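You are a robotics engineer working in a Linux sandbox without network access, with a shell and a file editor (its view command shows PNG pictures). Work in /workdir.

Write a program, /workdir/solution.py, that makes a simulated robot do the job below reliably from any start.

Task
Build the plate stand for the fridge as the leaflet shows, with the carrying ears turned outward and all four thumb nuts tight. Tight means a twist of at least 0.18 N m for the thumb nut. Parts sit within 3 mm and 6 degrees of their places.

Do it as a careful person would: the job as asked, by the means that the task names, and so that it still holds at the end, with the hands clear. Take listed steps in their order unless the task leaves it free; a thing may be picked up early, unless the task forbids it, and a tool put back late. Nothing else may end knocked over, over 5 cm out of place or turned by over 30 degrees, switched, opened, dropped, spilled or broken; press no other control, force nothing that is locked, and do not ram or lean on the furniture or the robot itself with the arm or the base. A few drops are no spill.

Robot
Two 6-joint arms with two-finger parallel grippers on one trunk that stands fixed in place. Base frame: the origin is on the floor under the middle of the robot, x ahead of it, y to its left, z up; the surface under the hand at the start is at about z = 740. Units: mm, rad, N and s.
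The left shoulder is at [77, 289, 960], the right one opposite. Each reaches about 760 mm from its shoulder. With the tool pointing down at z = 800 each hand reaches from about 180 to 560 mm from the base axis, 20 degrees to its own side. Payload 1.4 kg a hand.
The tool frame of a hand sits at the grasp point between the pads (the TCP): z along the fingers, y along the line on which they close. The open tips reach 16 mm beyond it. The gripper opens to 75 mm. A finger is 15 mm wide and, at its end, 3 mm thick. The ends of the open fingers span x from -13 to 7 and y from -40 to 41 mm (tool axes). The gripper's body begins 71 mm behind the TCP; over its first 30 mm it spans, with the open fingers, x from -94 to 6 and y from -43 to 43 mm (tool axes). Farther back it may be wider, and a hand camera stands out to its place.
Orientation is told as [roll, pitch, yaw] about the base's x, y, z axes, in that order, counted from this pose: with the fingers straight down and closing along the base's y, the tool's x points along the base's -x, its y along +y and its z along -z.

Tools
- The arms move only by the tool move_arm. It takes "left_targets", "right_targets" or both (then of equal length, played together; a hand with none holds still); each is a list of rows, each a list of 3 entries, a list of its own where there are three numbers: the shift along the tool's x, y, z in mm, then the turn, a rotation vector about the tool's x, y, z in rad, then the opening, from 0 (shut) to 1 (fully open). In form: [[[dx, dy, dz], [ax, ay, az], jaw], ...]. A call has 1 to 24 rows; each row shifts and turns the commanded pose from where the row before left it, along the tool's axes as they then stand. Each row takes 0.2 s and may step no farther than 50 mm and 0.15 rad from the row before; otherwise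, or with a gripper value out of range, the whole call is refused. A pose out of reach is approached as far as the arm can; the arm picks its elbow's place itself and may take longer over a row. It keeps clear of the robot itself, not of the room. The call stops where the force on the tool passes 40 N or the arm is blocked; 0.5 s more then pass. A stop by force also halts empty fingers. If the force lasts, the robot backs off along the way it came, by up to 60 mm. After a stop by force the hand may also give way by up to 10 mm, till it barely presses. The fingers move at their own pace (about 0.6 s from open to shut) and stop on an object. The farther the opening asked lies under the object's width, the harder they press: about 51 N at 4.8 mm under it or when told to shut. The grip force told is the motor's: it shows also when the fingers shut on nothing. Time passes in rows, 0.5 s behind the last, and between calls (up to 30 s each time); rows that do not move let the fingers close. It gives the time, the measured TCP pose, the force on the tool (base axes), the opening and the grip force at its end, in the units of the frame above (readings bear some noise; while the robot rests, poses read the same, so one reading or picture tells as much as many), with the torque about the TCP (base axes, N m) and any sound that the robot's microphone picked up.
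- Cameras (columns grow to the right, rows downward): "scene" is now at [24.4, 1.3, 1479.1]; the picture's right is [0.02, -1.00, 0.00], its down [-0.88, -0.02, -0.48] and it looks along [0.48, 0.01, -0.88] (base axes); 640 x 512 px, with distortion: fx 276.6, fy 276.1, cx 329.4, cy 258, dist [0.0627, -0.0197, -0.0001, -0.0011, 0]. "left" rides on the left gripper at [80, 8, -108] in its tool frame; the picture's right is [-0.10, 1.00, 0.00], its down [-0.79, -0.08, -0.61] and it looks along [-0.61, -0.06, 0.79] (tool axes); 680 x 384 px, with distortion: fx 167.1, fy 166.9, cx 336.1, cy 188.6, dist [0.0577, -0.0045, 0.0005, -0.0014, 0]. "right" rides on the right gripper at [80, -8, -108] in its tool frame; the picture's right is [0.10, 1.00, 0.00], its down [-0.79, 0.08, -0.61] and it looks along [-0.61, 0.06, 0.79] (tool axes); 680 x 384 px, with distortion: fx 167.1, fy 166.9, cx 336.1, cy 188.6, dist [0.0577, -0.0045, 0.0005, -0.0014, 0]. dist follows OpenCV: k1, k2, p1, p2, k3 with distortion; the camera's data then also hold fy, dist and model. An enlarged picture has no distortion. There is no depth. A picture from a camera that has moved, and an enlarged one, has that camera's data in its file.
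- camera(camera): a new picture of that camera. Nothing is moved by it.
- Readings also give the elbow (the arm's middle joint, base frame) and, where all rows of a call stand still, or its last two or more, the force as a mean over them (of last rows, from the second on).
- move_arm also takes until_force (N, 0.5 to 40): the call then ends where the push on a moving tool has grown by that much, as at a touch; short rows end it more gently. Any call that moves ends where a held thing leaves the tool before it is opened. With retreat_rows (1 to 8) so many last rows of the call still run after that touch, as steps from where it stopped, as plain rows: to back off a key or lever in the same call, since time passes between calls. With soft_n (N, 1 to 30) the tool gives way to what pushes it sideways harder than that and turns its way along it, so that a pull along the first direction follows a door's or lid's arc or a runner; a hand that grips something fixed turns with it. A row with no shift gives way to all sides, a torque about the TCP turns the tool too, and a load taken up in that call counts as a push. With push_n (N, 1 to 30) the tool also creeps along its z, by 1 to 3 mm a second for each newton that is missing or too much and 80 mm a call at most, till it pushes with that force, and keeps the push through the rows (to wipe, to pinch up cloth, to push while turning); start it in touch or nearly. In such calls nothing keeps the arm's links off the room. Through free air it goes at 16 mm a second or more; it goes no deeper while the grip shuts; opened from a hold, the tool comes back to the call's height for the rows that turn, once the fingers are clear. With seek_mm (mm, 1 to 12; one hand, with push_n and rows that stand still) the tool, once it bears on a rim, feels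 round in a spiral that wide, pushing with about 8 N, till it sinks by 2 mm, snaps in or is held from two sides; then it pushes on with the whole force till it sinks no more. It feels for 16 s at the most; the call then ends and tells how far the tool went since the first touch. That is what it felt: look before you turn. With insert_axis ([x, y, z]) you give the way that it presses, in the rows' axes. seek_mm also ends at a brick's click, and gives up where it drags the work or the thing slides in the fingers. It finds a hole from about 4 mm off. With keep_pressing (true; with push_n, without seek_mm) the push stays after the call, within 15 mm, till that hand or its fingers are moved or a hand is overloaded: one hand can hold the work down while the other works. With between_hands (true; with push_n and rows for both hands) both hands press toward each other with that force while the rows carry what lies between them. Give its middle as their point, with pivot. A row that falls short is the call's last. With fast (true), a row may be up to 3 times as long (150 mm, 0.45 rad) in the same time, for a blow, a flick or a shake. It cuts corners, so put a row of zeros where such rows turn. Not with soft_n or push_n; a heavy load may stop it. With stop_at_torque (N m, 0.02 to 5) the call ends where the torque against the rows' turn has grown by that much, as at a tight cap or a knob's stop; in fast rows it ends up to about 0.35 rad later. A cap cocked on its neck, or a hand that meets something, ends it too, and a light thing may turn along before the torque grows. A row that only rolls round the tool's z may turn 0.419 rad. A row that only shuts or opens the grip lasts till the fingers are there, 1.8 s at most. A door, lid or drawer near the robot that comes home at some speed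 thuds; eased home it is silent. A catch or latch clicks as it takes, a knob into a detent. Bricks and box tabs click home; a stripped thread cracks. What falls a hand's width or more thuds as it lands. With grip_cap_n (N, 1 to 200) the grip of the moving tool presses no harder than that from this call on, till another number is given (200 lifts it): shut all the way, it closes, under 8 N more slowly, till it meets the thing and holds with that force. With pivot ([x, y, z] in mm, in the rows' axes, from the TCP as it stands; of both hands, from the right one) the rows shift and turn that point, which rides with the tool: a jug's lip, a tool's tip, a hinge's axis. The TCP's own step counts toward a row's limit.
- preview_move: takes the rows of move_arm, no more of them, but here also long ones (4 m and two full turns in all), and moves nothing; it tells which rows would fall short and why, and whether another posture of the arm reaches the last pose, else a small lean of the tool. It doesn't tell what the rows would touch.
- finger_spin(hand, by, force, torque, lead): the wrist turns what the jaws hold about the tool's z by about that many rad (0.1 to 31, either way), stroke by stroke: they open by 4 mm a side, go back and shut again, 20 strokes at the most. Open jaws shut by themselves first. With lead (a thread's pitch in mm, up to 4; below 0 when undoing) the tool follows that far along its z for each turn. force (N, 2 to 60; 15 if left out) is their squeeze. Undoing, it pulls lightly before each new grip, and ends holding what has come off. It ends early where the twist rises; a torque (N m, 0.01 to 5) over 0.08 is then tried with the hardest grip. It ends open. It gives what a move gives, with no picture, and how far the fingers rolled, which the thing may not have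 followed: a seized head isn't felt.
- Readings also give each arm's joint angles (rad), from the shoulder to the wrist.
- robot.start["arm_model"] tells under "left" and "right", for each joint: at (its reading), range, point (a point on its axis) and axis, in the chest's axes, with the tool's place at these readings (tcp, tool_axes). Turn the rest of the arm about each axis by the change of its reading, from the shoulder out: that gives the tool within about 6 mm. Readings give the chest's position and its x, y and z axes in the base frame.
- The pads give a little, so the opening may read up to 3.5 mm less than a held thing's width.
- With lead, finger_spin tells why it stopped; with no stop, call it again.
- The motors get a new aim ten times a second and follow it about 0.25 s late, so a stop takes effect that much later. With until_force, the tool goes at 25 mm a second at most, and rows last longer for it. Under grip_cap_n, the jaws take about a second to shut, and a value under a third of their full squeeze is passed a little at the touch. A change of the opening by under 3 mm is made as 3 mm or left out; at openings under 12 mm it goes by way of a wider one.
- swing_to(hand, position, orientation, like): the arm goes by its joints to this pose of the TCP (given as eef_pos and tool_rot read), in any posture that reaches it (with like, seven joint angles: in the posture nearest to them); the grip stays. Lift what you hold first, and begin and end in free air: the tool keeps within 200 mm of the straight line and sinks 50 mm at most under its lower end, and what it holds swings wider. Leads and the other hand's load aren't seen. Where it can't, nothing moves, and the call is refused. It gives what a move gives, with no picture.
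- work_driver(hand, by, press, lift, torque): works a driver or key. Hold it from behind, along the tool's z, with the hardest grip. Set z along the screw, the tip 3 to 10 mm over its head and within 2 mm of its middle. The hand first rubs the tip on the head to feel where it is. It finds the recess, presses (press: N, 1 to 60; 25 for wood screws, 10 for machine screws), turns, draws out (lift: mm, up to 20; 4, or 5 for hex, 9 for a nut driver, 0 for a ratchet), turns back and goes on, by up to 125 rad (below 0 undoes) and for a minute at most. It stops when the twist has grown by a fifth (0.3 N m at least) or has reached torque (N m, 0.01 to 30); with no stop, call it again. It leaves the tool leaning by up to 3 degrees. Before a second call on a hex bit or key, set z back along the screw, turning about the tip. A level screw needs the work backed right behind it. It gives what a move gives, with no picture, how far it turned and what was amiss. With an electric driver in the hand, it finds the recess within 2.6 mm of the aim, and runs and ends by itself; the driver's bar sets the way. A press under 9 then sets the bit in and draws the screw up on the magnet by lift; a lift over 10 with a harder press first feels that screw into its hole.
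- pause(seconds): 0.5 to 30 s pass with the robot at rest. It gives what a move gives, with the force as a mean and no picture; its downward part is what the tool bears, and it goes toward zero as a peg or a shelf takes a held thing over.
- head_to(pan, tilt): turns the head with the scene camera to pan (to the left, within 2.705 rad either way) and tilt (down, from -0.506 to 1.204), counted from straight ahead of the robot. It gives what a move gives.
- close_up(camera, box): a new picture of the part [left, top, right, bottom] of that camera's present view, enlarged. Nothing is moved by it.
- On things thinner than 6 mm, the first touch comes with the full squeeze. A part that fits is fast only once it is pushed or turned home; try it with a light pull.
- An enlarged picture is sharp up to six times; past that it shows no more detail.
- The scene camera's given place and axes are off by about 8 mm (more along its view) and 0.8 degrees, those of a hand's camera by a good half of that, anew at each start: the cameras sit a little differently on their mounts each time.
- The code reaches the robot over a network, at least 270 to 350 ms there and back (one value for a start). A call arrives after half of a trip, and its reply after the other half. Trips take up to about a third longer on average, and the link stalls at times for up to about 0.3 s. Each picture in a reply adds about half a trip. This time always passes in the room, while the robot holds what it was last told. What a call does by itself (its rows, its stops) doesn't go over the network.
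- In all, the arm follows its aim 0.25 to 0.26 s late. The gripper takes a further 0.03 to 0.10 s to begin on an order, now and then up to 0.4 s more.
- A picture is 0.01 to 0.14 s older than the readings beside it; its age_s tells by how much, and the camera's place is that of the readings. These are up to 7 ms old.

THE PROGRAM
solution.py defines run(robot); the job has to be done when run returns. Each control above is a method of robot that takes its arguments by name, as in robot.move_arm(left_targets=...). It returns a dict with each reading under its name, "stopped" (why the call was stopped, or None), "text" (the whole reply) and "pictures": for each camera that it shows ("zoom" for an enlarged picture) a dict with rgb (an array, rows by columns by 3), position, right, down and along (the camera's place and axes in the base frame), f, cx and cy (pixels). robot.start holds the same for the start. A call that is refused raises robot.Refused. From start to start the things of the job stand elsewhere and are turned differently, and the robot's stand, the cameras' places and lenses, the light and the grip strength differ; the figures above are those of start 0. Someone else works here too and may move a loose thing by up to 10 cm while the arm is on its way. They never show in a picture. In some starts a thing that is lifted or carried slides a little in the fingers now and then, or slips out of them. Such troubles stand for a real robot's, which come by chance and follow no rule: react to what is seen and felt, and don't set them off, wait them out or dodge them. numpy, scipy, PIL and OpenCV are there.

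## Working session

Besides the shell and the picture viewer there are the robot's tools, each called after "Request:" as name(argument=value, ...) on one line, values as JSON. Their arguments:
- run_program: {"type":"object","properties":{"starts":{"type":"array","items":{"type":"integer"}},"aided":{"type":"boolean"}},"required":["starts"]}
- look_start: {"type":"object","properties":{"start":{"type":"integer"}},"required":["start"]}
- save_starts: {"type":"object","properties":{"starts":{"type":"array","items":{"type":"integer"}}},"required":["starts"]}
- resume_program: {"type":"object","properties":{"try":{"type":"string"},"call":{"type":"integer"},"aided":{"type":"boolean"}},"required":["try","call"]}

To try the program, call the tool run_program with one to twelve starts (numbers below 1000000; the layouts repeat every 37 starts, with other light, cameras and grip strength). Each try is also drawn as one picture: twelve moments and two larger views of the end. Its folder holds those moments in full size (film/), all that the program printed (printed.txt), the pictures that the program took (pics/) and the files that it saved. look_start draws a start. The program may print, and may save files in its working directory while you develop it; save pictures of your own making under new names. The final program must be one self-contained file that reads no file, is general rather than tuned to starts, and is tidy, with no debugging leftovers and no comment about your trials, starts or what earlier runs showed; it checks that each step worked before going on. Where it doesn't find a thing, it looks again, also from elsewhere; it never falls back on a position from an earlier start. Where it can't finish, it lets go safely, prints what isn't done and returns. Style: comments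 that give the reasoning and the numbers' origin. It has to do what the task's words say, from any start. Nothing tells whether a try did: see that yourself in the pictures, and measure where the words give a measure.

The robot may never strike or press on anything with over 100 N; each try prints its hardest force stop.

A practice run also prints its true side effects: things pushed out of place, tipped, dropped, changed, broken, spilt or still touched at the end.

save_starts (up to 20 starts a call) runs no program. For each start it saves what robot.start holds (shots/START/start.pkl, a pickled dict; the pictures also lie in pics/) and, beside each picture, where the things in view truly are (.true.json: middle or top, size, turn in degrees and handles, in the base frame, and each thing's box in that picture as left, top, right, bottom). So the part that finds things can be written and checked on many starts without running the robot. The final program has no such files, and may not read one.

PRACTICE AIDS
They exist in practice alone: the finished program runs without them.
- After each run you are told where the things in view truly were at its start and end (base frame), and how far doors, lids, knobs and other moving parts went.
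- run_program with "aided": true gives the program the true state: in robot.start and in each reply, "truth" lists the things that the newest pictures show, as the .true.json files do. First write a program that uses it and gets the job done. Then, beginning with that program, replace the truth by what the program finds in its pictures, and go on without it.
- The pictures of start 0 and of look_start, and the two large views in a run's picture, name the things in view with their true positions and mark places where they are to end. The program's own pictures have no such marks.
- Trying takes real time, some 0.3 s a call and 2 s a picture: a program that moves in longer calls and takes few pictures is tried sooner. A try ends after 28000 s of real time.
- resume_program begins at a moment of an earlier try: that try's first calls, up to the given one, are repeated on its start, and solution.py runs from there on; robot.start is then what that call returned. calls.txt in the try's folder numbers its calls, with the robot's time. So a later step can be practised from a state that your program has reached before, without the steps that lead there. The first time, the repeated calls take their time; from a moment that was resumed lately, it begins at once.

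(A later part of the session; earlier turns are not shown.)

Request:
run_program(starts=[125,162,130,133], aided=true)

```text
start 125: the program crashed; ended at 630 s after 220 calls; force stops 0; side effects: none; picture: runs/037_start125/film.png
truly, at the start (base frame, mm): plate stand base middle [411.0, -60.0, 836.0], turned -157.0 degrees; plate ring middle [257.0, -352.0, 755.0], turned -90.0 degrees; plate bar middle [324.0, 281.0, 762.0], turned -83.0 degrees; plate bar middle [378.0, 287.0, 762.0], turned -83.0 degrees; plate bar middle [431.0, 293.0, 762.0], turned -83.0 degrees; plate bar middle [485.0, 300.0, 762.0], turned -83.0 degrees; carrying ear middle [235.0, 308.0, 764.0], turned 167.0 degrees; carrying ear middle [228.0, 139.0, 758.0], turned 53.0 degrees; short sleeve middle [581.0, -281.0, 769.0], turned -109.0 degrees; long sleeve middle [486.0, -250.0, 787.0], turned -90.0 degrees; short sleeve middle [442.0, -187.0, 748.0], turned -179.0 degrees; long sleeve middle [487.0, -304.0, 787.0], turned -90.0 degrees; short sleeve middle [440.0, -340.0, 777.0], turned 111.0 degrees; long sleeve middle [487.0, -358.0, 787.0], turned -90.0 degrees; short sleeve middle [654.0, -386.0, 769.0], turned 16.0 degrees; long sleeve middle [487.0, -412.0, 787.0], turned -90.0 degrees
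truly, at the end (base frame, mm): plate stand base middle [296.0, -23.0, 836.0], turned -106.0 degrees; plate ring middle [297.0, -23.0, 765.0], turned -125.0 degrees; plate bar middle [324.0, 281.0, 762.0], turned -83.0 degrees; plate bar middle [378.0, 287.0, 762.0], turned -83.0 degrees; plate bar middle [431.0, 293.0, 762.0], turned -83.0 degrees; plate bar middle [485.0, 300.0, 762.0], turned -83.0 degrees; carrying ear middle [235.0, 308.0, 764.0], turned 167.0 degrees; carrying ear middle [228.0, 139.0, 758.0], turned 53.0 degrees; short sleeve middle [219.0, -126.0, 787.0], turned -95.0 degrees; long sleeve middle [486.0, -250.0, 787.0], turned -90.0 degrees; short sleeve middle [372.0, 79.0, 787.0], turned 54.0 degrees; long sleeve middle [487.0, -304.0, 787.0], turned -90.0 degrees; short sleeve middle [305.0, -151.0, 787.0], turned -85.0 degrees; long sleeve middle [487.0, -358.0, 787.0], turned -90.0 degrees; short sleeve middle [286.0, 104.0, 787.0], turned 58.0 degrees; long sleeve middle [487.0, -412.0, 787.0], turned -90.0 degrees
8, -349, 777, 1, 0.98, 0), ('sh', 579, -291, 769, 1, 0.98, 0), ('sh', 652, -396, 769, 1, 0.98, 0), ('sh', 441, -195, 749, 92, 0.72, 0), ('th', 211, -261, 755, 7, 0.75, 0), ('th', 337, -472, 750, 38, 0.66, 0), ('th', 429, -460, 749, 23, 0.62, 0), ('th', 235, -475, 754, 96, 0.6, 0)]
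2 survey t82 [404. -61. 740.] [('sh', 432, -341, 777, 1, 0.98, 0), ('sh', 573, -282, 769, 1, 0.96, 0), ('sh', 646, -387, 769, 1, 0.96, 0), ('sh', 434, -187, 748, 92, 0.75, 0), ('th', 204, -254, 755, 5, 0.75, 0), ('th', 331, -465, 750, 38, 0.75, 0), ('th', 424, -453, 752, 49, 0.58, 0), ('th', 230, -468, 747, 8, 0.48, 0)]
3 survey t137 [404. -61. 740.] [('sh', 573, -282, 769, 1, 1.0, 0), ('sh', 432, -341, 777, 1, 0.98, 0), ('sh', 646, -388, 769, 1, 0.98, 0), ('sh', 434, -187, 748, 92, 0.77, 0), ('th', 197, -257, 754, 3, 1.0, 1), ('th', 418, -201, 751, 45, 0.64, 1), ('th', 330, -468, 754, 97, 0.61, 0), ('th', 424, -456, 747, 3, 0.46, 0)]
4 survey t201 [308. -41. 740.] [('sh', 432, -341, 777, 1, 0.98, 0), ('sh', 573, -282, 769, 1, 0.98, 0), ('sh', 646, -388, 769, 1, 0.96, 0), ('sh', 434, -188, 749, 97, 0.73, 0), ('th', 197, -257, 754, 3, 1.0, 1), ('th', 418, -201, 751, 45, 0.64, 1), ('th', 331, -466, 750, 39, 0.75, 0), ('th', 424, -455, 747, 3, 0.53, 0)]
Setback: the base isn't where it was.
5 survey t515 [288. -24. 740.] [('sh', 362, 56, 787, 0, 0.88, 0), ('th', 197, -257, 754, 3, 1.0, 1), ('th', 418, -201, 751, 45, 0.64, 1), ('th', 328, -465, 750, 40, 0.69, 0), ('th', 420, -453, 754, 72, 0.63, 0)]
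6 survey t628 [288. -25. 740.] [('th', 197, -257, 754, 3, 1.0, 1), ('th', 418, -201, 751, 45, 0.64, 1), ('th', 420, -452, 753, 55, 0.93, 0), ('th', 328, -468, 752, 57, 0.64, 0)]
Traceback (most recent call last):
  File "solution.py", line 2929, in run
    _R[0] = robot; Job(robot).build()
                   ~~~~~~~~~~~~~~~~^^
  File "solution.py", line 2883, in build
    self.assemble()
    ~~~~~~~~~~~~~^^
  File "solution.py", line 2866, in assemble
    self.persist(self.survey)
    ~~~~~~~~~~~~^^^^^^^^^^^^^
  File "solution.py", line 2857, in persist
    return step(*arguments)
  File "solution.py", line 2926, in _sv2
    if len(s.seated) >= 5: raise RuntimeError("not reproduced")
                           ^^^^^^^^^^^^^^^^^^^^^^^^^^^^^^^^^^^^
RuntimeError: not reproduced

start 162: the program crashed; ended at 577 s after 207 calls; force stops 0; side effects: none; picture: runs/037_start162/film.png
truly, at the start (base frame, mm): plate stand base middle [411.0, -61.0, 836.0], turned -157.0 degrees; plate ring middle [257.0, -352.0, 755.0], turned -90.0 degrees; plate bar middle [324.0, 280.0, 762.0], turned -83.0 degrees; plate bar middle [378.0, 287.0, 762.0], turned -83.0 degrees; plate bar middle [431.0, 293.0, 762.0], turned -83.0 degrees; plate bar middle [485.0, 300.0, 762.0], turned -83.0 degrees; carrying ear middle [235.0, 308.0, 764.0], turned 167.0 degrees; carrying ear middle [229.0, 139.0, 758.0], turned 53.0 degrees; short sleeve middle [581.0, -281.0, 769.0], turned -109.0 degrees; long sleeve middle [486.0, -250.0, 787.0], turned -90.0 degrees; short sleeve middle [442.0, -187.0, 748.0], turned -179.0 degrees; long sleeve middle [486.0, -304.0, 787.0], turned -90.0 degrees; short sleeve middle [440.0, -340.0, 777.0], turned 111.0 degrees;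 long sleeve middle [487.0, -358.0, 787.0], turned -90.0 degrees; short sleeve middle [654.0, -386.0, 769.0], turned 16.0 degrees; long sleeve middle [487.0, -412.0, 787.0], turned -90.0 degrees
truly, at the end (base frame, mm): plate stand base middle [312.0, -37.0, 836.0], turned -95.0 degrees; plate ring middle [312.0, -36.0, 765.0], turned -41.0 degrees; plate bar middle [324.0, 280.0, 762.0], turned -83.0 degrees; plate bar middle [378.0, 287.0, 762.0], turned -83.0 degrees; plate bar middle [431.0, 293.0, 762.0], turned -83.0 degrees; plate bar middle [485.0, 300.0, 762.0], turned -83.0 degrees; carrying ear middle [235.0, 308.0, 764.0], turned 167.0 degrees; carrying ear middle [229.0, 139.0, 758.0], turned 53.0 degrees; short sleeve middle [256.0, -153.0, 787.0], turned -86.0 degrees; long sleeve middle [486.0, -250.0, 787.0], turned -90.0 degrees; short sleeve middle [278.0, 86.0, 787.0], turned 168.0 degrees; long sleeve middle [486.0, -304.0, 787.0], turned -90.0 degrees; short sleeve middle [347.0, -160.0, 787.0], turned -80.0 degrees; long sleeve middle [487.0, -358.0, 787.0], turned -90.0 degrees; short sleeve middle [367.0, 79.0, 787.0], turned 98.0 degrees; long sleeve middle [487.0, -412.0, 787.0], turned -90.0 degrees
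 435, -187, 749, 90, 0.79, 0), ('th', 204, -255, 755, 3, 0.91, 0), ('th', 425, -455, 751, 45, 0.69, 0), ('th', 330, -463, 753, 84, 0.64, 0), ('th', 231, -464, 753, 81, 0.63, 0)]
3 survey t130 [404. -62. 740.] [('sh', 433, -341, 777, 0, 1.0, 0), ('sh', 647, -387, 769, 1, 0.98, 0), ('sh', 574, -282, 769, 1, 0.95, 0), ('sh', 435, -187, 749, 90, 0.79, 0), ('th', 197, -258, 754, 4, 1.0, 1), ('th', 418, -199, 752, 47, 0.63, 1), ('th', 425, -455, 751, 45, 0.67, 0), ('th', 231, -464, 753, 82, 0.63, 0)]
4 survey t195 [305. -38. 740.] [('sh', 433, -341, 777, 0, 1.0, 0), ('sh', 574, -282, 769, 1, 0.98, 0), ('sh', 647, -387, 769, 1, 0.98, 0), ('sh', 434, -187, 750, 96, 0.78, 0), ('th', 197, -258, 754, 4, 1.0, 1), ('th', 418, -199, 752, 47, 0.63, 1), ('th', 425, -455, 751, 45, 0.65, 0), ('th', 230, -468, 754, 96, 0.61, 0)]
Setback: the ring isn't in the hand as it should be.
5 survey t229 [305. -38. 740.] [('sh', 433, -341, 777, 0, 1.0, 0), ('sh', 647, -387, 769, 1, 0.98, 0), ('sh', 574, -282, 769, 1, 0.96, 0), ('sh', 434, -187, 750, 96, 0.73, 0), ('th', 197, -258, 754, 4, 1.0, 1), ('th', 418, -199, 752, 47, 0.63, 1), ('th', 232, -467, 750, 37, 0.69, 0), ('th', 423, -452, 753, 54, 0.69, 0)]
Setback: the right hand doesn't get to its grip.
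6 survey t438 [305. -38. 740.] [('sh', 641, -386, 769, 1, 0.98, 0), ('sh', 434, -187, 750, 90, 0.73, 0), ('th', 197, -258, 754, 4, 1.0, 1), ('th', 418, -199, 752, 47, 0.63, 1), ('th', 230, -464, 753, 80, 0.71, 0), ('th', 424, -455, 751, 46, 0.63, 0)]
7 survey t575 [305. -37. 740.] [('th', 197, -258, 754, 4, 1.0, 1), ('th', 418, -199, 752, 47, 0.63, 1), ('th', 422, -452, 752, 53, 0.75, 0), ('th', 329, -468, 754, 96, 0.66, 0)]
Traceback (most recent call last):
  File "solution.py", line 2929, in run
    _R[0] = robot; Job(robot).build()
                   ~~~~~~~~~~~~~~~~^^
  File "solution.py", line 2883, in build
    self.assemble()
    ~~~~~~~~~~~~~^^
  File "solution.py", line 2866, in assemble
    self.persist(self.survey)
    ~~~~~~~~~~~~^^^^^^^^^^^^^
  File "solution.py", line 2857, in persist
    return step(*arguments)
  File "solution.py", line 2926, in _sv2
    if len(s.seated) >= 5: raise RuntimeError("not reproduced")
                           ^^^^^^^^^^^^^^^^^^^^^^^^^^^^^^^^^^^^
RuntimeError: not reproduced

start 130: the program crashed; ended at 1000 s after 313 calls; force stops 0; side effects: none; picture: runs/037_start130/film.png
truly, at the start (base frame, mm): plate stand base middle [324.0, 112.0, 836.0], turned 3.0 degrees; plate ring middle [255.0, -200.0, 755.0], turned -90.0 degrees; plate bar middle [320.0, 445.0, 762.0], turned -93.0 degrees; plate bar middle [374.0, 442.0, 762.0], turned -93.0 degrees; plate bar middle [480.0, 506.0, 761.0], turned 79.0 degrees; plate bar middle [555.0, 463.0, 746.0], turned 88.0 degrees; carrying ear middle [238.0, 522.0, 764.0], turned -93.0 degrees; carrying ear middle [210.0, 304.0, 754.0], turned 2.0 degrees; short sleeve middle [453.0, -84.0, 777.0], turned 85.0 degrees; long sleeve middle [485.0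, -99.0, 787.0], turned -90.0 degrees; short sleeve middle [426.0, 3.0, 769.0], turned -62.0 degrees; long sleeve middle [485.0, -153.0, 787.0], turned -90.0 degrees; short sleeve middle [563.0, -219.0, 769.0], turned -104.0 degrees; long sleeve middle [485.0, -207.0, 787.0], turned -90.0 degrees; short sleeve middle [425.0, -261.0, 777.0], turned -90.0 degrees; long sleeve middle [485.0, -261.0, 787.0], turned -90.0 degrees
truly, at the end (base frame, mm): plate stand base middle [305.0, 98.0, 836.0], turned 75.0 degrees; plate ring middle [304.0, 97.0, 765.0], turned -156.0 degrees; plate bar middle [320.0, 445.0, 762.0], turned -93.0 degrees; plate bar middle [374.0, 442.0, 762.0], turned -93.0 degrees; plate bar middle [480.0, 506.0, 761.0], turned 79.0 degrees; plate bar middle [555.0, 463.0, 746.0], turned 88.0 degrees; carrying ear middle [238.0, 522.0, 764.0], turned -93.0 degrees; carrying ear middle [210.0, 304.0, 754.0], turned 2.0 degrees; short sleeve middle [298.0, 200.0, 787.0], turned -7.0 degrees; long sleeve middle [485.0, -99.0, 787.0], turned -90.0 degrees; short sleeve middle [380.0, 201.0, 787.0], turned -42.0 degrees; long sleeve middle [485.0, -153.0, 787.0], turned -90.0 degrees; short sleeve middle [316.0, -30.0, 787.0], turned -74.0 degrees; long sleeve middle [485.0, -207.0, 787.0], turned -90.0 degrees; short sleeve middle [229.0, -5.0, 787.0], turned 103.0 degrees; long sleeve middle [485.0, -261.0, 787.0], turned -90.0 degrees
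 5, 0.83, 1), ('th', 374, -114, 755, 4, 0.75, 0), ('th', 318, 212, 771, 91, 0.74, 0)]
13 make_available t858 [313.  99. 740.] [('lo', 496, -205, 786, 1, 0.95, 0), ('lo', 495, -151, 786, 1, 0.94, 0), ('th', 215, -99, 754, 4, 0.9, 1), ('th', 303, -82, 754, 5, 0.83, 1), ('th', 374, -114, 755, 4, 0.75, 0), ('th', 318, 212, 771, 91, 0.74, 0)]
Setback: the short sleeve isn't where it was.
14 survey t999 [313.  99. 740.] [('lo', 496, -205, 786, 1, 0.94, 0), ('lo', 495, -151, 786, 1, 0.92, 0), ('th', 215, -99, 754, 4, 0.9, 1), ('th', 303, -82, 754, 5, 0.83, 1), ('th', 374, -114, 755, 5, 0.73, 0), ('th', 282, -298, 753, 59, 0.63, 0)]
15 make_available t999 [313.  99. 740.] [('lo', 496, -205, 786, 1, 0.94, 0), ('lo', 495, -151, 786, 1, 0.92, 0), ('th', 215, -99, 754, 4, 0.9, 1), ('th', 303, -82, 754, 5, 0.83, 1), ('th', 374, -114, 755, 5, 0.73, 0), ('th', 282, -298, 753, 59, 0.63, 0)]
16 stuck t999 [313.  99. 740.] [('lo', 496, -205, 786, 1, 0.94, 0), ('lo', 495, -151, 786, 1, 0.92, 0), ('th', 215, -99, 754, 4, 0.9, 1), ('th', 303, -82, 754, 5, 0.83, 1), ('th', 374, -114, 755, 5, 0.73, 0), ('th', 282, -298, 753, 59, 0.63, 0)]
Traceback (most recent call last):
  File "solution.py", line 2922, in _ma2
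    try: return _ma(s, kind)
                ~~~^^^^^^^^^
  File "solution.py", line 2556, in make_available
    raise Trouble(f"no {kind.name} can be found and taken")
<run_path>.Trouble: no short sleeve can be found and taken

During handling of the above exception, another exception occurred:

Traceback (most recent call last):
  File "solution.py", line 2929, in run
    _R[0] = robot; Job(robot).build()
                   ~~~~~~~~~~~~~~~~^^
  File "solution.py", line 2883, in build
    self.assemble()
    ~~~~~~~~~~~~~^^
  File "solution.py", line 2871, in assemble
    self.persist(self.advance, kind, places)
    ~~~~~~~~~~~~^^^^^^^^^^^^^^^^^^^^^^^^^^^^
  File "solution.py", line 2857, in persist
    return step(*arguments)
  File "solution.py", line 2568, in advance
    return self.make_available(kind)
           ~~~~~~~~~~~~~~~~~~~^^^^^^
  File "solution.py", line 2923, in _ma2
    except Trouble as t: _tell(s, "stuck"); raise RuntimeError("diagnosed")
                                            ^^^^^^^^^^^^^^^^^^^^^^^^^^^^^^^
RuntimeError: diagnosed

start 133: the program crashed; ended at 507 s after 187 calls; force stops 0; side effects: none; picture: runs/037_start133/film.png
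truly, at the start (base frame, mm): plate stand base middle [347.0, 103.0, 836.0], turned -176.0 degrees; plate ring middle [271.0, -305.0, 754.0], turned 137.0 degrees; plate bar middle [349.0, 423.0, 762.0], turned -87.0 degrees; plate bar middle [402.0, 426.0, 762.0], turned -87.0 degrees; plate bar middle [456.0, 429.0, 762.0], turned -87.0 degrees; plate bar middle [601.0, 452.0, 755.0], turned -39.0 degrees; carrying ear middle [216.0, 511.0, 760.0], turned -75.0 degrees; carrying ear middle [252.0, 333.0, 764.0], turned 68.0 degrees; short sleeve middle [451.0, -76.0, 777.0], turned 178.0 degrees; long sleeve middle [485.0, -99.0, 787.0], turned -90.0 degrees; short sleeve middle [460.0, -9.0, 769.0], turned -72.0 degrees; long sleeve middle [485.0, -153.0, 787.0], turned -90.0 degrees; short sleeve middle [593.0, -178.0, 769.0], turned -111.0 degrees; long sleeve middle [485.0, -207.0, 787.0], turned -90.0 degrees; short sleeve middle [613.0, -223.0, 769.0], turned 140.0 degrees; long sleeve middle [485.0, -261.0, 787.0], turned -90.0 degrees
truly, at the end (base frame, mm): plate stand base middle [340.0, 99.0, 836.0], turned -112.0 degrees; plate ring middle [340.0, 98.0, 765.0], turned -19.0 degrees; plate bar middle [349.0, 423.0, 762.0], turned -87.0 degrees; plate bar middle [402.0, 426.0, 762.0], turned -87.0 degrees; plate bar middle [456.0, 429.0, 762.0], turned -87.0 degrees; plate bar middle [601.0, 452.0, 755.0], turned -39.0 degrees; carrying ear middle [216.0, 511.0, 760.0], turned -75.0 degrees; carrying ear middle [252.0, 333.0, 764.0], turned 68.0 degrees; short sleeve middle [344.0, 227.0, 787.0], turned 77.0 degrees; long sleeve middle [485.0, -99.0, 787.0], turned -90.0 degrees; short sleeve middle [337.0, -29.0, 787.0], turned 60.0 degrees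; long sleeve middle [485.0, -153.0, 787.0], turned -90.0 degrees; short sleeve middle [254.0, 4.0, 787.0], turned -72.0 degrees; long sleeve middle [485.0, -207.0, 787.0], turned -90.0 degrees; short sleeve middle [428.0, 193.0, 787.0], turned 120.0 degrees; long sleeve middle [485.0, -261.0, 787.0], turned -90.0 degrees
 769, 1, 0.96, 0), ('sh', 462, -92, 777, 0, 0.95, 0), ('lo', 494, -224, 786, 1, 0.97, 0), ('lo', 495, -170, 786, 1, 0.94, 0), ('th', 395, -69, 750, 41, 1.0, 0), ('th', 233, -123, 755, 5, 0.96, 0), ('th', 315, -105, 755, 5, 0.75, 0), ('th', 391, -303, 755, 2, 0.73, 0)]
2 survey t84 [341. 101. 740.] [('sh', 586, -180, 769, 1, 0.96, 0), ('sh', 606, -225, 769, 1, 0.96, 0), ('sh', 445, -78, 777, 0, 0.95, 0), ('sh', 455, -10, 769, 0, 0.93, 0), ('lo', 479, -209, 786, 1, 0.97, 0), ('lo', 479, -155, 786, 0, 0.92, 0), ('th', 377, -55, 750, 41, 1.0, 0), ('th', 217, -112, 755, 5, 0.99, 0), ('th', 298, -92, 755, 4, 0.82, 0), ('th', 377, -289, 755, 2, 0.76, 0)]
3 survey t118 [341. 101. 740.] [('sh', 455, -10, 769, 0, 0.96, 0), ('sh', 586, -180, 769, 1, 0.96, 0), ('sh', 606, -225, 769, 1, 0.96, 0), ('sh', 445, -78, 777, 0, 0.95, 0), ('lo', 479, -209, 786, 1, 0.97, 0), ('lo', 479, -155, 786, 1, 0.92, 0), ('th', 217, -113, 755, 0, 1.0, 1), ('th', 298, -94, 757, 0, 1.0, 1), ('th', 378, -55, 750, 41, 1.0, 0), ('th', 377, -290, 755, 2, 0.73, 0)]
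4 survey t180 [332.  97. 740.] [('sh', 586, -180, 769, 1, 0.96, 0), ('sh', 606, -225, 769, 1, 0.96, 0), ('sh', 445, -78, 777, 0, 0.95, 0), ('sh', 455, -10, 769, 0, 0.95, 0), ('lo', 479, -209, 786, 1, 0.95, 0), ('lo', 479, -155, 786, 1, 0.94, 0), ('th', 217, -113, 755, 0, 1.0, 1), ('th', 298, -94, 757, 0, 1.0, 1), ('th', 377, -289, 755, 2, 0.78, 0), ('th', 485, -276, 762, 95, 0.76, 0)]
5 survey t505 [335.  98. 740.] [('lo', 478, -209, 786, 1, 0.97, 0), ('lo', 479, -155, 786, 1, 0.95, 0), ('th', 217, -113, 755, 0, 1.0, 1), ('th', 298, -94, 757, 0, 1.0, 1), ('th', 377, -55, 750, 41, 0.91, 0), ('th', 376, -289, 755, 2, 0.78, 0)]
Traceback (most recent call last):
  File "solution.py", line 2929, in run
    _R[0] = robot; Job(robot).build()
                   ~~~~~~~~~~~~~~~~^^
  File "solution.py", line 2883, in build
    self.assemble()
    ~~~~~~~~~~~~~^^
  File "solution.py", line 2866, in assemble
    self.persist(self.survey)
    ~~~~~~~~~~~~^^^^^^^^^^^^^
  File "solution.py", line 2857, in persist
    return step(*arguments)
  File "solution.py", line 2926, in _sv2
    if len(s.seated) >= 5: raise RuntimeError("not reproduced")
                           ^^^^^^^^^^^^^^^^^^^^^^^^^^^^^^^^^^^^
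RuntimeError: not reproduced
```

```bash
cd /workdir; cut -c1-420 runs/037_start130/printed.txt | head -50; ls runs/037_start130; sed -n 279,470p p/80_job.py
```

```text
1 survey t14 [329. 106. 740.] [('sh', 569, -224, 769, 1, 0.96, 0), ('sh', 431, -267, 777, 0, 0.94, 0), ('sh', 458, -89, 777, 1, 0.91, 0), ('sh', 431, -2, 769, 0, 0.8, 0), ('lo', 491, -158, 786, 1, 0.94, 0), ('lo', 491, -213, 786, 1, 0.92, 0), ('th', 277, -303, 753, 65, 0.8, 0), ('th', 211, -102, 755, 3, 0.77, 0), ('th', 369, -122, 756, 5, 0.75, 0), ('th', 300, -86, 755, 5, 0.73, 0)]
2 survey t85 [333. 114. 740.] [('sh', 574, -216, 769, 1, 0.95, 0), ('sh', 436, -259, 777, 0, 0.93, 0), ('sh', 463, -81, 777, 1, 0.91, 0), ('sh', 435, 5, 769, 0, 0.82, 0), ('lo', 496, -205, 786, 1, 0.94, 0), ('lo', 495, -151, 786, 1, 0.94, 0), ('th', 281, -297, 753, 60, 0.82, 0), ('th', 216, -95, 755, 3, 0.75, 0), ('th', 374, -114, 756, 5, 0.75, 0), ('th', 304, -79, 755, 5, 0.73, 0)]
3 survey t119 [333. 114. 740.] [('sh', 574, -216, 769, 1, 0.96, 0), ('sh', 436, -259, 777, 0, 0.93, 0), ('sh', 463, -81, 777, 1, 0.91, 0), ('sh', 435, 5, 769, 0, 0.87, 0), ('lo', 495, -150, 786, 1, 0.94, 0), ('lo', 496, -205, 786, 1, 0.92, 0), ('th', 215, -99, 754, 4, 0.9, 1), ('th', 303, -82, 754, 5, 0.83, 1), ('th', 374, -114, 756, 5, 0.76, 0), ('th', 281, -300, 753, 63, 0.66, 0)]
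4 survey t182 [313.  99. 740.] [('sh', 574, -215, 769, 1, 0.96, 0), ('sh', 436, -258, 777, 0, 0.93, 0), ('sh', 463, -81, 777, 1, 0.91, 0), ('sh', 435, 5, 769, 0, 0.79, 0), ('lo', 496, -204, 786, 1, 0.95, 0), ('lo', 495, -150, 786, 1, 0.94, 0), ('th', 215, -99, 754, 4, 0.9, 1), ('th', 303, -82, 754, 5, 0.83, 1), ('th', 374, -114, 756, 5, 0.75, 0), ('th', 282, -299, 752, 61, 0.67, 0)]
Setback: the ring isn't where it was.
5 survey t217 [313.  99. 740.] [('sh', 574, -215, 769, 1, 0.98, 0), ('sh', 436, -258, 777, 0, 0.93, 0), ('sh', 463, -81, 777, 1, 0.91, 0), ('sh', 435, 5, 769, 0, 0.78, 0), ('lo', 496, -204, 786, 1, 0.94, 0), ('lo', 495, -150, 786, 1, 0.94, 0), ('th', 215, -99, 754, 4, 0.9, 1), ('th', 303, -82, 754, 5, 0.83, 1), ('th', 374, -114, 756, 5, 0.75, 0), ('th', 278, -302, 752, 60, 0.61, 0)]
Setback: the ring isn't where it was.
6 survey t250 [313.  99. 740.] [('sh', 574, -215, 769, 1, 0.96, 0), ('sh', 436, -258, 777, 0, 0.93, 0), ('sh', 463, -81, 777, 0, 0.91, 0), ('sh', 435, 5, 769, 0, 0.8, 0), ('lo', 495, -150, 786, 1, 0.94, 0), ('lo', 496, -204, 786, 1, 0.91, 0), ('th', 215, -99, 754, 4, 0.9, 1), ('th', 303, -82, 754, 5, 0.83, 1), ('th', 373, -114, 756, 5, 0.75, 0), ('th', 282, -299, 752, 62, 0.7, 0)]
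7 make_available t250 [313.  99. 740.] [('sh', 574, -215, 769, 1, 0.96, 0), ('sh', 436, -258, 777, 0, 0.93, 0), ('sh', 463, -81, 777, 0, 0.91, 0), ('sh', 435, 5, 769, 0, 0.8, 0), ('lo', 495, -150, 786, 1, 0.94, 0), ('lo', 496, -204, 786, 1, 0.91, 0), ('th', 215, -99, 754, 4, 0.9, 1), ('th', 303, -82, 754, 5, 0.83, 1), ('th', 373, -114, 756, 5, 0.75, 0), ('th', 282, -299, 752, 62, 0.7, 0)]
Setback: the short sleeve isn't in its place.
8 survey t488 [313.  99. 740.] [('sh', 574, -215, 769, 1, 0.96, 0), ('sh', 435, 5, 769, 0, 0.78, 0), ('lo', 496, -150, 786, 1, 0.94, 0), ('lo', 496, -204, 786, 1, 0.92, 0), ('th', 215, -99, 754, 4, 0.9, 1), ('th', 303, -82, 754, 5, 0.83, 1), ('th', 281, -297, 753, 58, 0.79, 0), ('th', 374, -114, 755, 4, 0.78, 0)]
9 make_available t648 [313.  99. 740.] [('lo', 496, -150, 786, 1, 0.94, 0), ('lo', 496, -204, 786, 1, 0.92, 0), ('th', 215, -99, 754, 4, 0.9, 1), ('th', 303, -82, 754, 5, 0.83, 1), ('th', 281, -297, 753, 58, 0.79, 0), ('th', 374, -114, 755, 4, 0.78, 0)]
10 survey t654 [313.  99. 740.] [('lo', 495, -151, 786, 1, 0.92, 0), ('lo', 496, -205, 786, 1, 0.91, 0), ('th', 215, -99, 754, 4, 0.9, 1), ('th', 303, -82, 754, 5, 0.83, 1), ('th', 318, 212, 771, 91, 0.73, 0), ('th', 374, -114, 755, 4, 0.73, 0)]
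11 make_available t654 [313.  99. 740.] [('lo', 495, -151, 786, 1, 0.92, 0), ('lo', 496, -205, 786, 1, 0.91, 0), ('th', 215, -99, 754, 4, 0.9, 1), ('th', 303, -82, 754, 5, 0.83, 1), ('th', 318, 212, 771, 91, 0.73, 0), ('th', 374, -114, 755, 4, 0.73, 0)]
Setback: the short sleeve isn't where it was.
12 survey t858 [313.  99. 740.] [('lo', 496, -205, 786, 1, 0.95, 0), ('lo', 495, -151, 786, 1, 0.94, 0), ('th', 215, -99, 754, 4, 0.9, 1), ('th', 303, -82, 754, 5, 0.83, 1), ('th', 374, -114, 755, 4, 0.75, 0), ('th', 318, 212, 771, 91, 0.74, 0)]
13 make_available t858 [313.  99. 740.] [('lo', 496, -205, 786, 1, 0.95, 0), ('lo', 495, -151, 786, 1, 0.94, 0), ('th', 215, -99, 754, 4, 0.9, 1), ('th', 303, -82, 754, 5, 0.83, 1), ('th', 374, -114, 755, 4, 0.75, 0), ('th', 318, 212, 771, 91, 0.74, 0)]
Setback: the short sleeve isn't where it was.
14 survey t999 [313.  99. 740.] [('lo', 496, -205, 786, 1, 0.94, 0), ('lo', 495, -151, 786, 1, 0.92, 0), ('th', 215, -99, 754, 4, 0.9, 1), ('th', 303, -82, 754, 5, 0.83, 1), ('th', 374, -114, 755, 5, 0.73, 0), ('th', 282, -298, 753, 59, 0.63, 0)]
15 make_available t999 [313.  99. 740.] [('lo', 496, -205, 786, 1, 0.94, 0), ('lo', 495, -151, 786, 1, 0.92, 0), ('th', 215, -99, 754, 4, 0.9, 1), ('th', 303, -82, 754, 5, 0.83, 1), ('th', 374, -114, 755, 5, 0.73, 0), ('th', 282, -298, 753, 59, 0.63, 0)]
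16 stuck t999 [313.  99. 740.] [('lo', 496, -205, 786, 1, 0.94, 0), ('lo', 495, -151, 786, 1, 0.92, 0), ('th', 215, -99, 754, 4, 0.9, 1), ('th', 303, -82, 754, 5, 0.83, 1), ('th', 374, -114, 755, 5, 0.73, 0), ('th', 282, -298, 753, 59, 0.63, 0)]
Traceback (most recent call last):
  File "solution.py", line 2922, in _ma2
    try: return _ma(s, kind)
                ~~~^^^^^^^^^
  File "solution.py", line 2556, in make_available
    raise Trouble(f"no {kind.name} can be found and taken")
<run_path>.Trouble: no short sleeve can be found and taken

During handling of the above exception, another exception occurred:

Traceback (most recent call last):
  File "solution.py", line 2929, in run
    _R[0] = robot; Job(robot).build()
                   ~~~~~~~~~~~~~~~~^^
  File "solution.py", line 2883, in build
    self.assemble()
    ~~~~~~~~~~~~~^^
  File "solution.py", line 2871, in assemble
    self.persist(self.advance, kind, places)
    ~~~~~~~~~~~~^^^^^^^^^^^^^^^^^^^^^^^^^^^^
  File "solution.py", line 2857, in persist
    return step(*arguments)
  File "solution.py", line 2568, in advance
    return self.make_available(kind)
           ~~~~~~~~~~~~~~~~~~~^^^^^^
calls.txt
film
film.png
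pics
printed.txt
solution.py
st1.pkl
st10.pkl
st11.pkl
st12.pkl
st13.pkl
st14.pkl
st15.pkl
st16.pkl
st2.pkl
st3.pkl
st4.pkl
st5.pkl
st6.pkl
st7.pkl
st8.pkl
st9.pkl
        self.rig.follow({arm: arm.sweep(postures)}, free=True)

    def straight(self, arm, T, step=15.0, free=False):
        self.rig.follow({arm: arm.line(T, step)}, free)

    def approach(self, arm, T):
        """Goes straight to T in two moves; the first shows how the joints lag on this way."""
        near = T.copy()
        near[:3, 3] += 0.45 * (arm.pose - T)[:3, 3]
        self.straight(arm, near, free=True)
        self.straight(arm, T, 10)
        miss = (T - arm.pose)[:3, 3]
        if 3.5 < norm(miss) < 12 and arm.force < 10:
            # It doesn't bear on anything; stretched far out, the joints have more friction than was learnt.
            self.straight(arm, shift(*miss) @ T, 4)
        if norm((arm.pose - T)[:3, 3]) > 9:
            arm.in_step = False
            raise Trouble(f"the {arm.side} hand doesn't get to its grip")

    def begin(self):
        self.rig.call("head_to", pan=0.0, tilt=1.03)
        self.survey()

    def calibrate(self, arm):
        """Shows a hand's camera the stand from four postures that differ as much as they can."""
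        q, T = viewpoints(self.room(), arm, put(self.cal.stand(), (0, 0, 80)), 340)
        lens, chosen, pictures = self.rig.lenses[arm.side], [], []
        novelty = -norm(q - np.median(q, axis=0), axis=1)
        while len(chosen) < 4:
            chosen.append(novelty.argmax())
            novelty = norm((q[:, None] - q[chosen]) * [2, 2, 2, 1, 1, 0.5], axis=2).min(1)
        for k in sorted(chosen, key=lambda k: T[k, 2, 2]):
            self.go(arm, T[k], FULL)
            pictures.append(self.rig.snap(arm.side, lens["f"] * np.array([-1, -1, 1, 0.13]) + [lens["cx"], lens["cy"]] * 2))
            self.see_stand(arm, self.rig.hand_view(arm, pictures[-1]))
        self.cal.saw_fingertips(arm.side, pictures, arm.opening)

    # ---- the base

    def bring_stand_near(self):
        """Carries the base to where every nut can be reached from straight above."""
        while overreach(self.arms, self.cal.stand()) > 8:
            here = self.cal.stand()
            for goal, blockers in itertools.islice(stand_goals(self.chart, self.parts, self.arms, here), 30):
                staying = [p.thing for p in self.parts if p not in blockers]
                plan = carry_plan(self.chart, staying, self.group, self.arms, here, goal)
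                if plan:
                    break
            else:
                # With fewer parts about, there may be a way later on.
                return
            # Next to the finished stand, a part may be out of any hand's way.
            built = [(STAND.body, goal)] + [(kind.body, goal @ Y) for kind, places in STEPS for Y in places]
            blockers += [p for p in self.parts if norm(p.centre - goal[:3, 3]) < 330 and p not in blockers
                         and not can_take(Room(self.chart, built), self.arms, p) and can_take(self.room(without=p), self.arms, p)]
            if blockers:
                self.set_aside(blockers[0], [(STAND.body, X) for X in carried(here, goal, 0, (0.5, 1))])
            else:
                self.carry_stand(goal, *plan)
                self.survey()

    def carry_stand(self, goal, lift, holds):
        for arm, (hold, before, _) in holds.items():
            self.go(arm, self.cal.stand() @ before, 22)
            stand = self.see_stand(arm)
            self.approach(arm, stand @ hold)
            self.rig.set_jaws({arm: 0})
            if not 5 < arm.opening < 11:
                raise Trouble("a hand has missed its rod")
        here = self.cal.stand()
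        rows = max(norm((goal - here)[:3, 3]), 130 * angle_between(here, goal)) / 9
        up = eased(lift / 8)
        way = np.array([*(shift(z=s * lift) @ here for s in up), *carried(here, goal, lift, eased(rows)),
                        *(shift(z=(1 - s) * lift) @ goal for s in up)])
        try:
            self.rig.follow({arm: arm.solve(way @ hold) for arm, (hold, _, _) in holds.items()})
        except Trouble:
            # Stopped on the way: it is set down where it is.
            poses = [arm.pose @ inv(hold) for arm, (hold, _, _) in holds.items()]
            x, y, z = np.mean(poses, axis=0)[:3, 3]
            goal = shift(x, y, TABLE) @ turn(2, yaw_of(sum(poses)))
            way = np.array([shift(z=(1 - s) * (z - TABLE)) @ goal for s in up])
            self.rig.follow({arm: arm.solve(way @ hold) for arm, (hold, _, _) in holds.items()})
        finally:
            self.cal.move_stand(goal, 15)
            for arm, (_, _, after) in holds.items():
                arm.way_out = goal @ after
        self.rig.set_jaws({arm: 22 for arm in holds})
        for arm in holds:
            self.straight(arm, arm.way_out)
            self.travel(arm, park_pose(arm))

    # ---- parts

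    def choose(self, kind, places):
        """The loose part of a kind that is easiest to bring to one of the places, the arm for it, and the way on."""
        options = []
        for part in self.parts:
            if part.kind is kind:
                room = self.room(without=part)
                options.append((part, room, {arm: takes(room, arm, part, kind.grips).cost for arm in self.arms}))
        options = [o for o in options if np.isfinite(list(o[2].values())).any()]
        options.sort(key=lambda o: np.min(list(o[2].values())) + 3 * (1 - o[0].good))
        best = np.inf, None
        for part, room, take in options:
            onward = Onward(room, self.arms, kind, self.cal.stand(), places)
            if min((take[arm] + onward.cost[arm]).min() for arm in self.arms) > Onward.EASY:
                onward.allow_stops(self.shelves(kind))
            for arm in self.arms:
                if (take[arm] + onward.cost[arm]).min() < best[0]:
                    best = (take[arm] + onward.cost[arm]).min(), (part, arm, onward)
            if best[0] < Onward.EASY + Onward.STOP:
                break
        return best[1]

    def shelves(self, kind):
        """Places on the stand where a part can be put down for the other hand: for nuts, the upper bars."""
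        bars = [Y for k, Y in self.seated if k is BAR and Y[2, 3] > LOWER_BARS + 10]
        return [Part(kind, self.cal.stand() @ Y @ shift(z=11)) for Y in bars if kind is NUT]

    def pick(self, arm, part, onward):
        """Takes a part by the grip that costs least, with `onward` counted in for each."""
        grips, tried = part.kind.grips, []
        for _ in range(5):
            take = takes(self.room(without=part), arm, part, grips, tried=tried)
            g = (take.cost + onward).argmin()
            if np.isinf(take.cost[g] + onward[g]):
                raise Trouble(f"the {part.kind.name} can't be taken as it lies")
            plan, opening = take[g], grips[g].span + 14
            if tried and apart(plan["before"], arm.pose) < 30:
                break
            self.go(arm, plan["before"], opening)
            self.failed.append(plan["tool"])
            if not behind_plate(arm, arm.pose, part.centre):
                self.see_part(arm, part)
            tried.append(self.failed.pop())
        else:
            raise Trouble(f"the {part.kind.name} looks different from each side")
        arm.jaw = opening
        self.failed.append(plan["tool"])
        part.close = self.surveyed = False
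        self.approach(arm, plan["tool"])
        self.rig.set_jaws({arm: 0})
        self.parts.remove(part)
        self.has_taken(arm, part, grips[g], plan["tool"])
        arm.way_out = shift(z=LIFT) @ plan["tool"]
        self.straight(arm, arm.way_out, 10)
        self.see_hold(arm)
        self.failed.pop()

    def has_taken(self, arm, part, grip, aimed):
        """Notes how a part is held: the jaws centre it and set it square, but leave the hand's other errors."""
        arm.part, arm.grip = part, grip
        arm.hold = grip.held @ twist(untwist(inv(aimed) @ arm.pose) * [1, 0, 1, 0, 1, 0])
        # One that is taken askew may not be free to turn till it is lifted.
        self.check_hold(arm, grip.span - grip.width)

    def hand_over(self, giver, onward):
        """Passes a part to the other hand in the air; that turns it over if need be."""
        taker, part = self.rig.other(giver), giver.part
        X, grip, hold = meeting(self.chart, self.stand_things() + self.loose(), giver, onward)
        self.go(giver, X @ giver.hold)
        giver.way_out = None
        self.see_hold(giver)
        X = giver.pose @ inv(giver.hold)
        self.travel(taker, X @ hold @ shift(z=-BACK), grip.width + 14)
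        for back in (25, 0):
            view = self.rig.look(taker, put(X, part.kind.corners), 130)
            fit = find_in_air(view, part.kind, X, hand_at(giver.pose, giver.opening))
            if fit.good < LIKELY:
                raise Trouble(f"the {taker.side} hand doesn't see the {part.kind.name} that is held out")
            X = fit.X
            self.straight(taker, X @ hold @ shift(z=-back), 8, free=back > 0)
        self.rig.set_jaws({taker: 0})
        self.has_taken(taker, part, grip, X @ hold)
        taker.way_out = None
        self.let_go(giver, giver.pose @ shift(z=-BACK))
        self.see_hold(taker)

    def let_go(self, arm, before):
        part, opening = arm.part, arm.grip.width + 9
        self.rig.set_jaws({arm: opening})
        arm.part, arm.way_out = None, before
        self.straight(arm, before, 12)
        return part

    def best_stop(self, arm, stops):
        """How to put the held part on the stop that costs least, of some (spot, cost from there); or None."""
        room, grip, best = self.room(), arm.grip.as_held(arm.hold), (np.inf, None)
        for spot, rest in stops:
            down = takes(room, arm, spot, [grip], letting_go=True)
            if down.cost[0] + rest < best[0]:
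```

```bash
cd /workdir; sed -n 470,645p p/80_job.py
```

```text
            if down.cost[0] + rest < best[0]:
                best = down.cost[0] + rest, down[0]
        return best[1]

    def put_down(self, arm, stops):
        plan = self.best_stop(arm, stops)
        if plan is None:
            raise Trouble(f"there is no place to put the {arm.part.kind.name} down")
        released = plan["tool"] @ inv(arm.hold)
        self.go(arm, shift(z=LIFT) @ plan["tool"])
        self.see_hold(arm)
        T = released @ arm.hold
        self.straight(arm, shift(z=6) @ T, 10, free=True)
        # A millimetre too deep, so that it surely stands; the arm gives.
        self.straight(arm, shift(z=-1) @ T, 4)
        part = self.let_go(arm, plan["before"] @ inv(plan["tool"]) @ T)
        self.parts.append(Part(part.kind, plan["part"]))

    def empty(self, arm):
        """Puts down what a hand holds: the right way up if it can, else in another way to lie, else back where it was."""
        kind = arm.part.kind
        places = spots(self.room(), kind, 80)
        tipped_over = (Part(kind, kind.resting(R, place.centre, kind.bottom(place.X)))
                       for place in places[:15] for rests in kind.rests[1:] if kind.round for R in rests)
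        for group in (places, tipped_over, [arm.part]):
            stops = list(itertools.islice(((place, 0.0) for place in group if self.best_stop(arm, [(place, 0.0)])), 8))
            if stops:
                break
        self.put_down(arm, stops)

    def set_aside(self, part, keep_free):
        """Puts a part that is in the way somewhere else."""
        room = self.room(without=part)
        places = spots(Room(self.chart, self.stand_things() + self.loose() + keep_free), part.kind, 30)
        options = []
        for arm in self.arms:
            onward = np.min([takes(room, arm, place, part.kind.grips, True).cost for place in places], axis=0)
            options.append(((takes(room, arm, part, part.kind.grips).cost + onward).min(), arm, onward))
        _, arm, onward = min(options, key=lambda o: o[0])
        self.pick(arm, part, onward)
        self.put_down(arm, [(place, 0.0) for place in places])

    def shove(self, part):
        """Pushes a part along the table to where it can be taken, and finds it again. False if there is no way."""
        # A sleeve that stands would only topple, or be forced against its peg.
        plan = np.ptp(put(part.X, part.kind.corners)[:, 2]) < 50 and shove_plan(self.room(without=part), self.arms, part)
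        if not plan:
            return False
        arm, poses, X = plan
        self.go(arm, poses[0], SHOVE_GAP)
        self.failed.append(poses[1])
        self.straight(arm, poses[1], 10)
        part.X, part.good, part.close, self.surveyed = X, LIKELY, False, False
        self.rig.follow({arm: arm.sweep(arm.solve(np.array(poses[2:-1])))})
        arm.way_out = poses[-1]
        self.straight(arm, poses[-1])
        self.look_closer(part.kind, part.centre)
        return True

    def in_the_way(self, part):
        """A loose part that can be taken, and has to go before this one can; or None."""
        def free(p, without):
            things = self.stand_things() + [q.thing for q in self.parts if q not in without]
            return can_take(Room(self.chart, things), self.arms, p)

        near = sorted((p for p in self.parts if 0 < norm(p.centre - part.centre) < 280),
                      key=lambda p: norm(p.centre - part.centre))
        if not free(part, [part, *near]):
            return None
        for p in near[::-1]:
            if free(part, [part, *(q for q in near if q is not p)]):
                near.remove(p)
        return next((p for p in near if free(p, [p])), None)

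    def make_available(self, kind):
        """When no part of a kind can be taken: looks closer at one, clears the way to one, shifts one, or looks for more."""
        if not self.surveyed:
            return self.survey()
        stuck = [part for part in self.parts if part.kind is kind]
        for part in stuck:
            if self.is_unchecked(part):
                return self.check(part)
        for part in stuck:
            blocker = self.in_the_way(part)
            if blocker:
                way_in = [(part.kind.body, shift(x, y) @ part.X) for x in (-180, -90, 0) for y in (-60, 0, 60)]
                return self.set_aside(blocker, way_in)
        if any(self.shove(part) for part in stuck if part.close):
            return None
        if sum(part.close for part in stuck) == self.wanted[kind] or not self.hunt(kind):
            self.ghosts, self.searched = [], []
            for part in stuck:
                part.close = False
                # What seems to hem it in may be a false sighting; a real thing shows again in the next survey.
                self.parts = [p for p in self.parts if p.kind is kind or norm(p.centre - part.centre) > kind.size + 30]
            raise Trouble(f"no {kind.name} can be found and taken")

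    def advance(self, kind, places):
        """Brings one part to one of the open places, or a stop nearer to it."""
        if self.started is not None:
            return self.screw_anew()
        places = self.open_places(kind, places)
        if not places:
            return None
        self.bring_stand_near()
        chosen = self.choose(kind, places)
        if chosen is None:
            return self.make_available(kind)
        part, arm, onward = chosen
        if part.centre[0] < BY_PLATE and self.is_unchecked(part):
            return self.check(part)
        self.pick(arm, part, onward.cost[arm])
        for _ in range(2):
            room, grip = self.room(), arm.grip.as_held(arm.hold)
            way = min((fits(room, arm, kind, self.cal.stand(), place, [grip]) for place in places), key=lambda way: way.cost[0])
            if way.cost[0] < 3 * Onward.EASY:
                self.failed.append(way[0]["part"] @ arm.hold)
                self.seat(arm, way[0])
                return self.failed.pop()
            onward.allow_stops(self.shelves(kind))
            if not self.best_stop(arm, onward.stops):
                onward.add_stops(arm, grip)
            if self.best_stop(arm, onward.stops):
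                break
            self.hand_over(arm, onward.in_one_hand[self.rig.other(arm)])
            arm = self.rig.other(arm)
        self.put_down(arm, onward.stops)

    def feel_down(self, arm, X, radius):
        """Lowers the held part to X and circles there, so that its holes find the rods if it bears on them."""
        swing = radius / ROD_X * (len(arm.part.kind.holes) > 1)
        poses = [shift(z=z) @ X for z in (7, 4, 2)]
        for k, size in enumerate(np.interp(range(15), (0, 4, 11, 14), (0.3, 1, 1, 0))):
            aside = radius * size * np.array([np.cos(k), np.sin(k)])
            poses.append(shift(*aside) @ X @ turn(2, 0.7 * swing * size * np.sin(1.5 * k)))
        path = arm.solve(np.array(poses) @ arm.hold)
        if np.isnan(path).any():
            raise Trouble(f"the {arm.side} hand's way is out of reach")
        self.rig.follow({arm: path})

    def seat(self, arm, plan):
        """Lines the held part up over its rods, lowers it and lets go."""
        kind, planned = arm.part.kind, self.cal.stand()
        Y = inv(planned) @ plan["part"]
        top = BOSS_TOP if kind is RING else ROD_TOP
        entry = top - Y[2, 3]
        self.go(arm, shift(z=plan["clear"]) @ plan["part"] @ arm.hold)
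        self.lined_up, amend = (arm, kind, Y), np.zeros(3)
        self.see_hold(arm)
        stand = self.see_stand(arm)
        if norm(put(stand, STAND_POINTS) - put(planned, STAND_POINTS), axis=1).max() > 12:
            raise Trouble("the base has been moved")

        def over(height):
            return stand @ shift(*amend) @ shift(z=height) @ Y @ arm.hold

        for radius in (1.2, 2.0, 3.0, 2.0, 3.0):
            self.straight(arm, over(entry + HOVER), 12, free=True)
            stand = self.see_stand(arm)
            arm.way_out = over(plan["clear"])
            # The arm gives about 1 mm for each newton, so 6 mm too deep is a light touch.
            self.feel_down(arm, over(entry - (10 if kind is NUT else 6)) @ inv(arm.hold), radius)
            if kind is not NUT:
                self.straight(arm, over(max(entry - 12, -2)), 4)
            self.cal.move_stand(self.cal.stand(), 1)
            self.see_hold(arm)
            stand = self.see_stand(arm)
            holes = put(inv(stand) @ arm.pose @ inv(arm.hold), kind.holes)
            # A hole that is lower than the rod's end, and not beside the rod, is on it.
            near = norm((holes - put(Y, kind.holes))[:, :2], axis=1).max() < 6
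            if near and holes[:, 2].max() - amend[2] < top - {RING: 2.5, NUT: 3.5}.get(kind, 6):
                break
            if near and kind in (SHORT, LONG, NUT):
                # It bears on the rod's end. That tells its distance from the camera better than its size does.
                ray = holes[0] - (inv(stand) @ self.cal.camera(arm.side, arm.read))[:3, 3]
                amend = ray * np.clip(holes[0, 2] - top, -2, 5) / min(ray[2], -0.6 * norm(ray))
```

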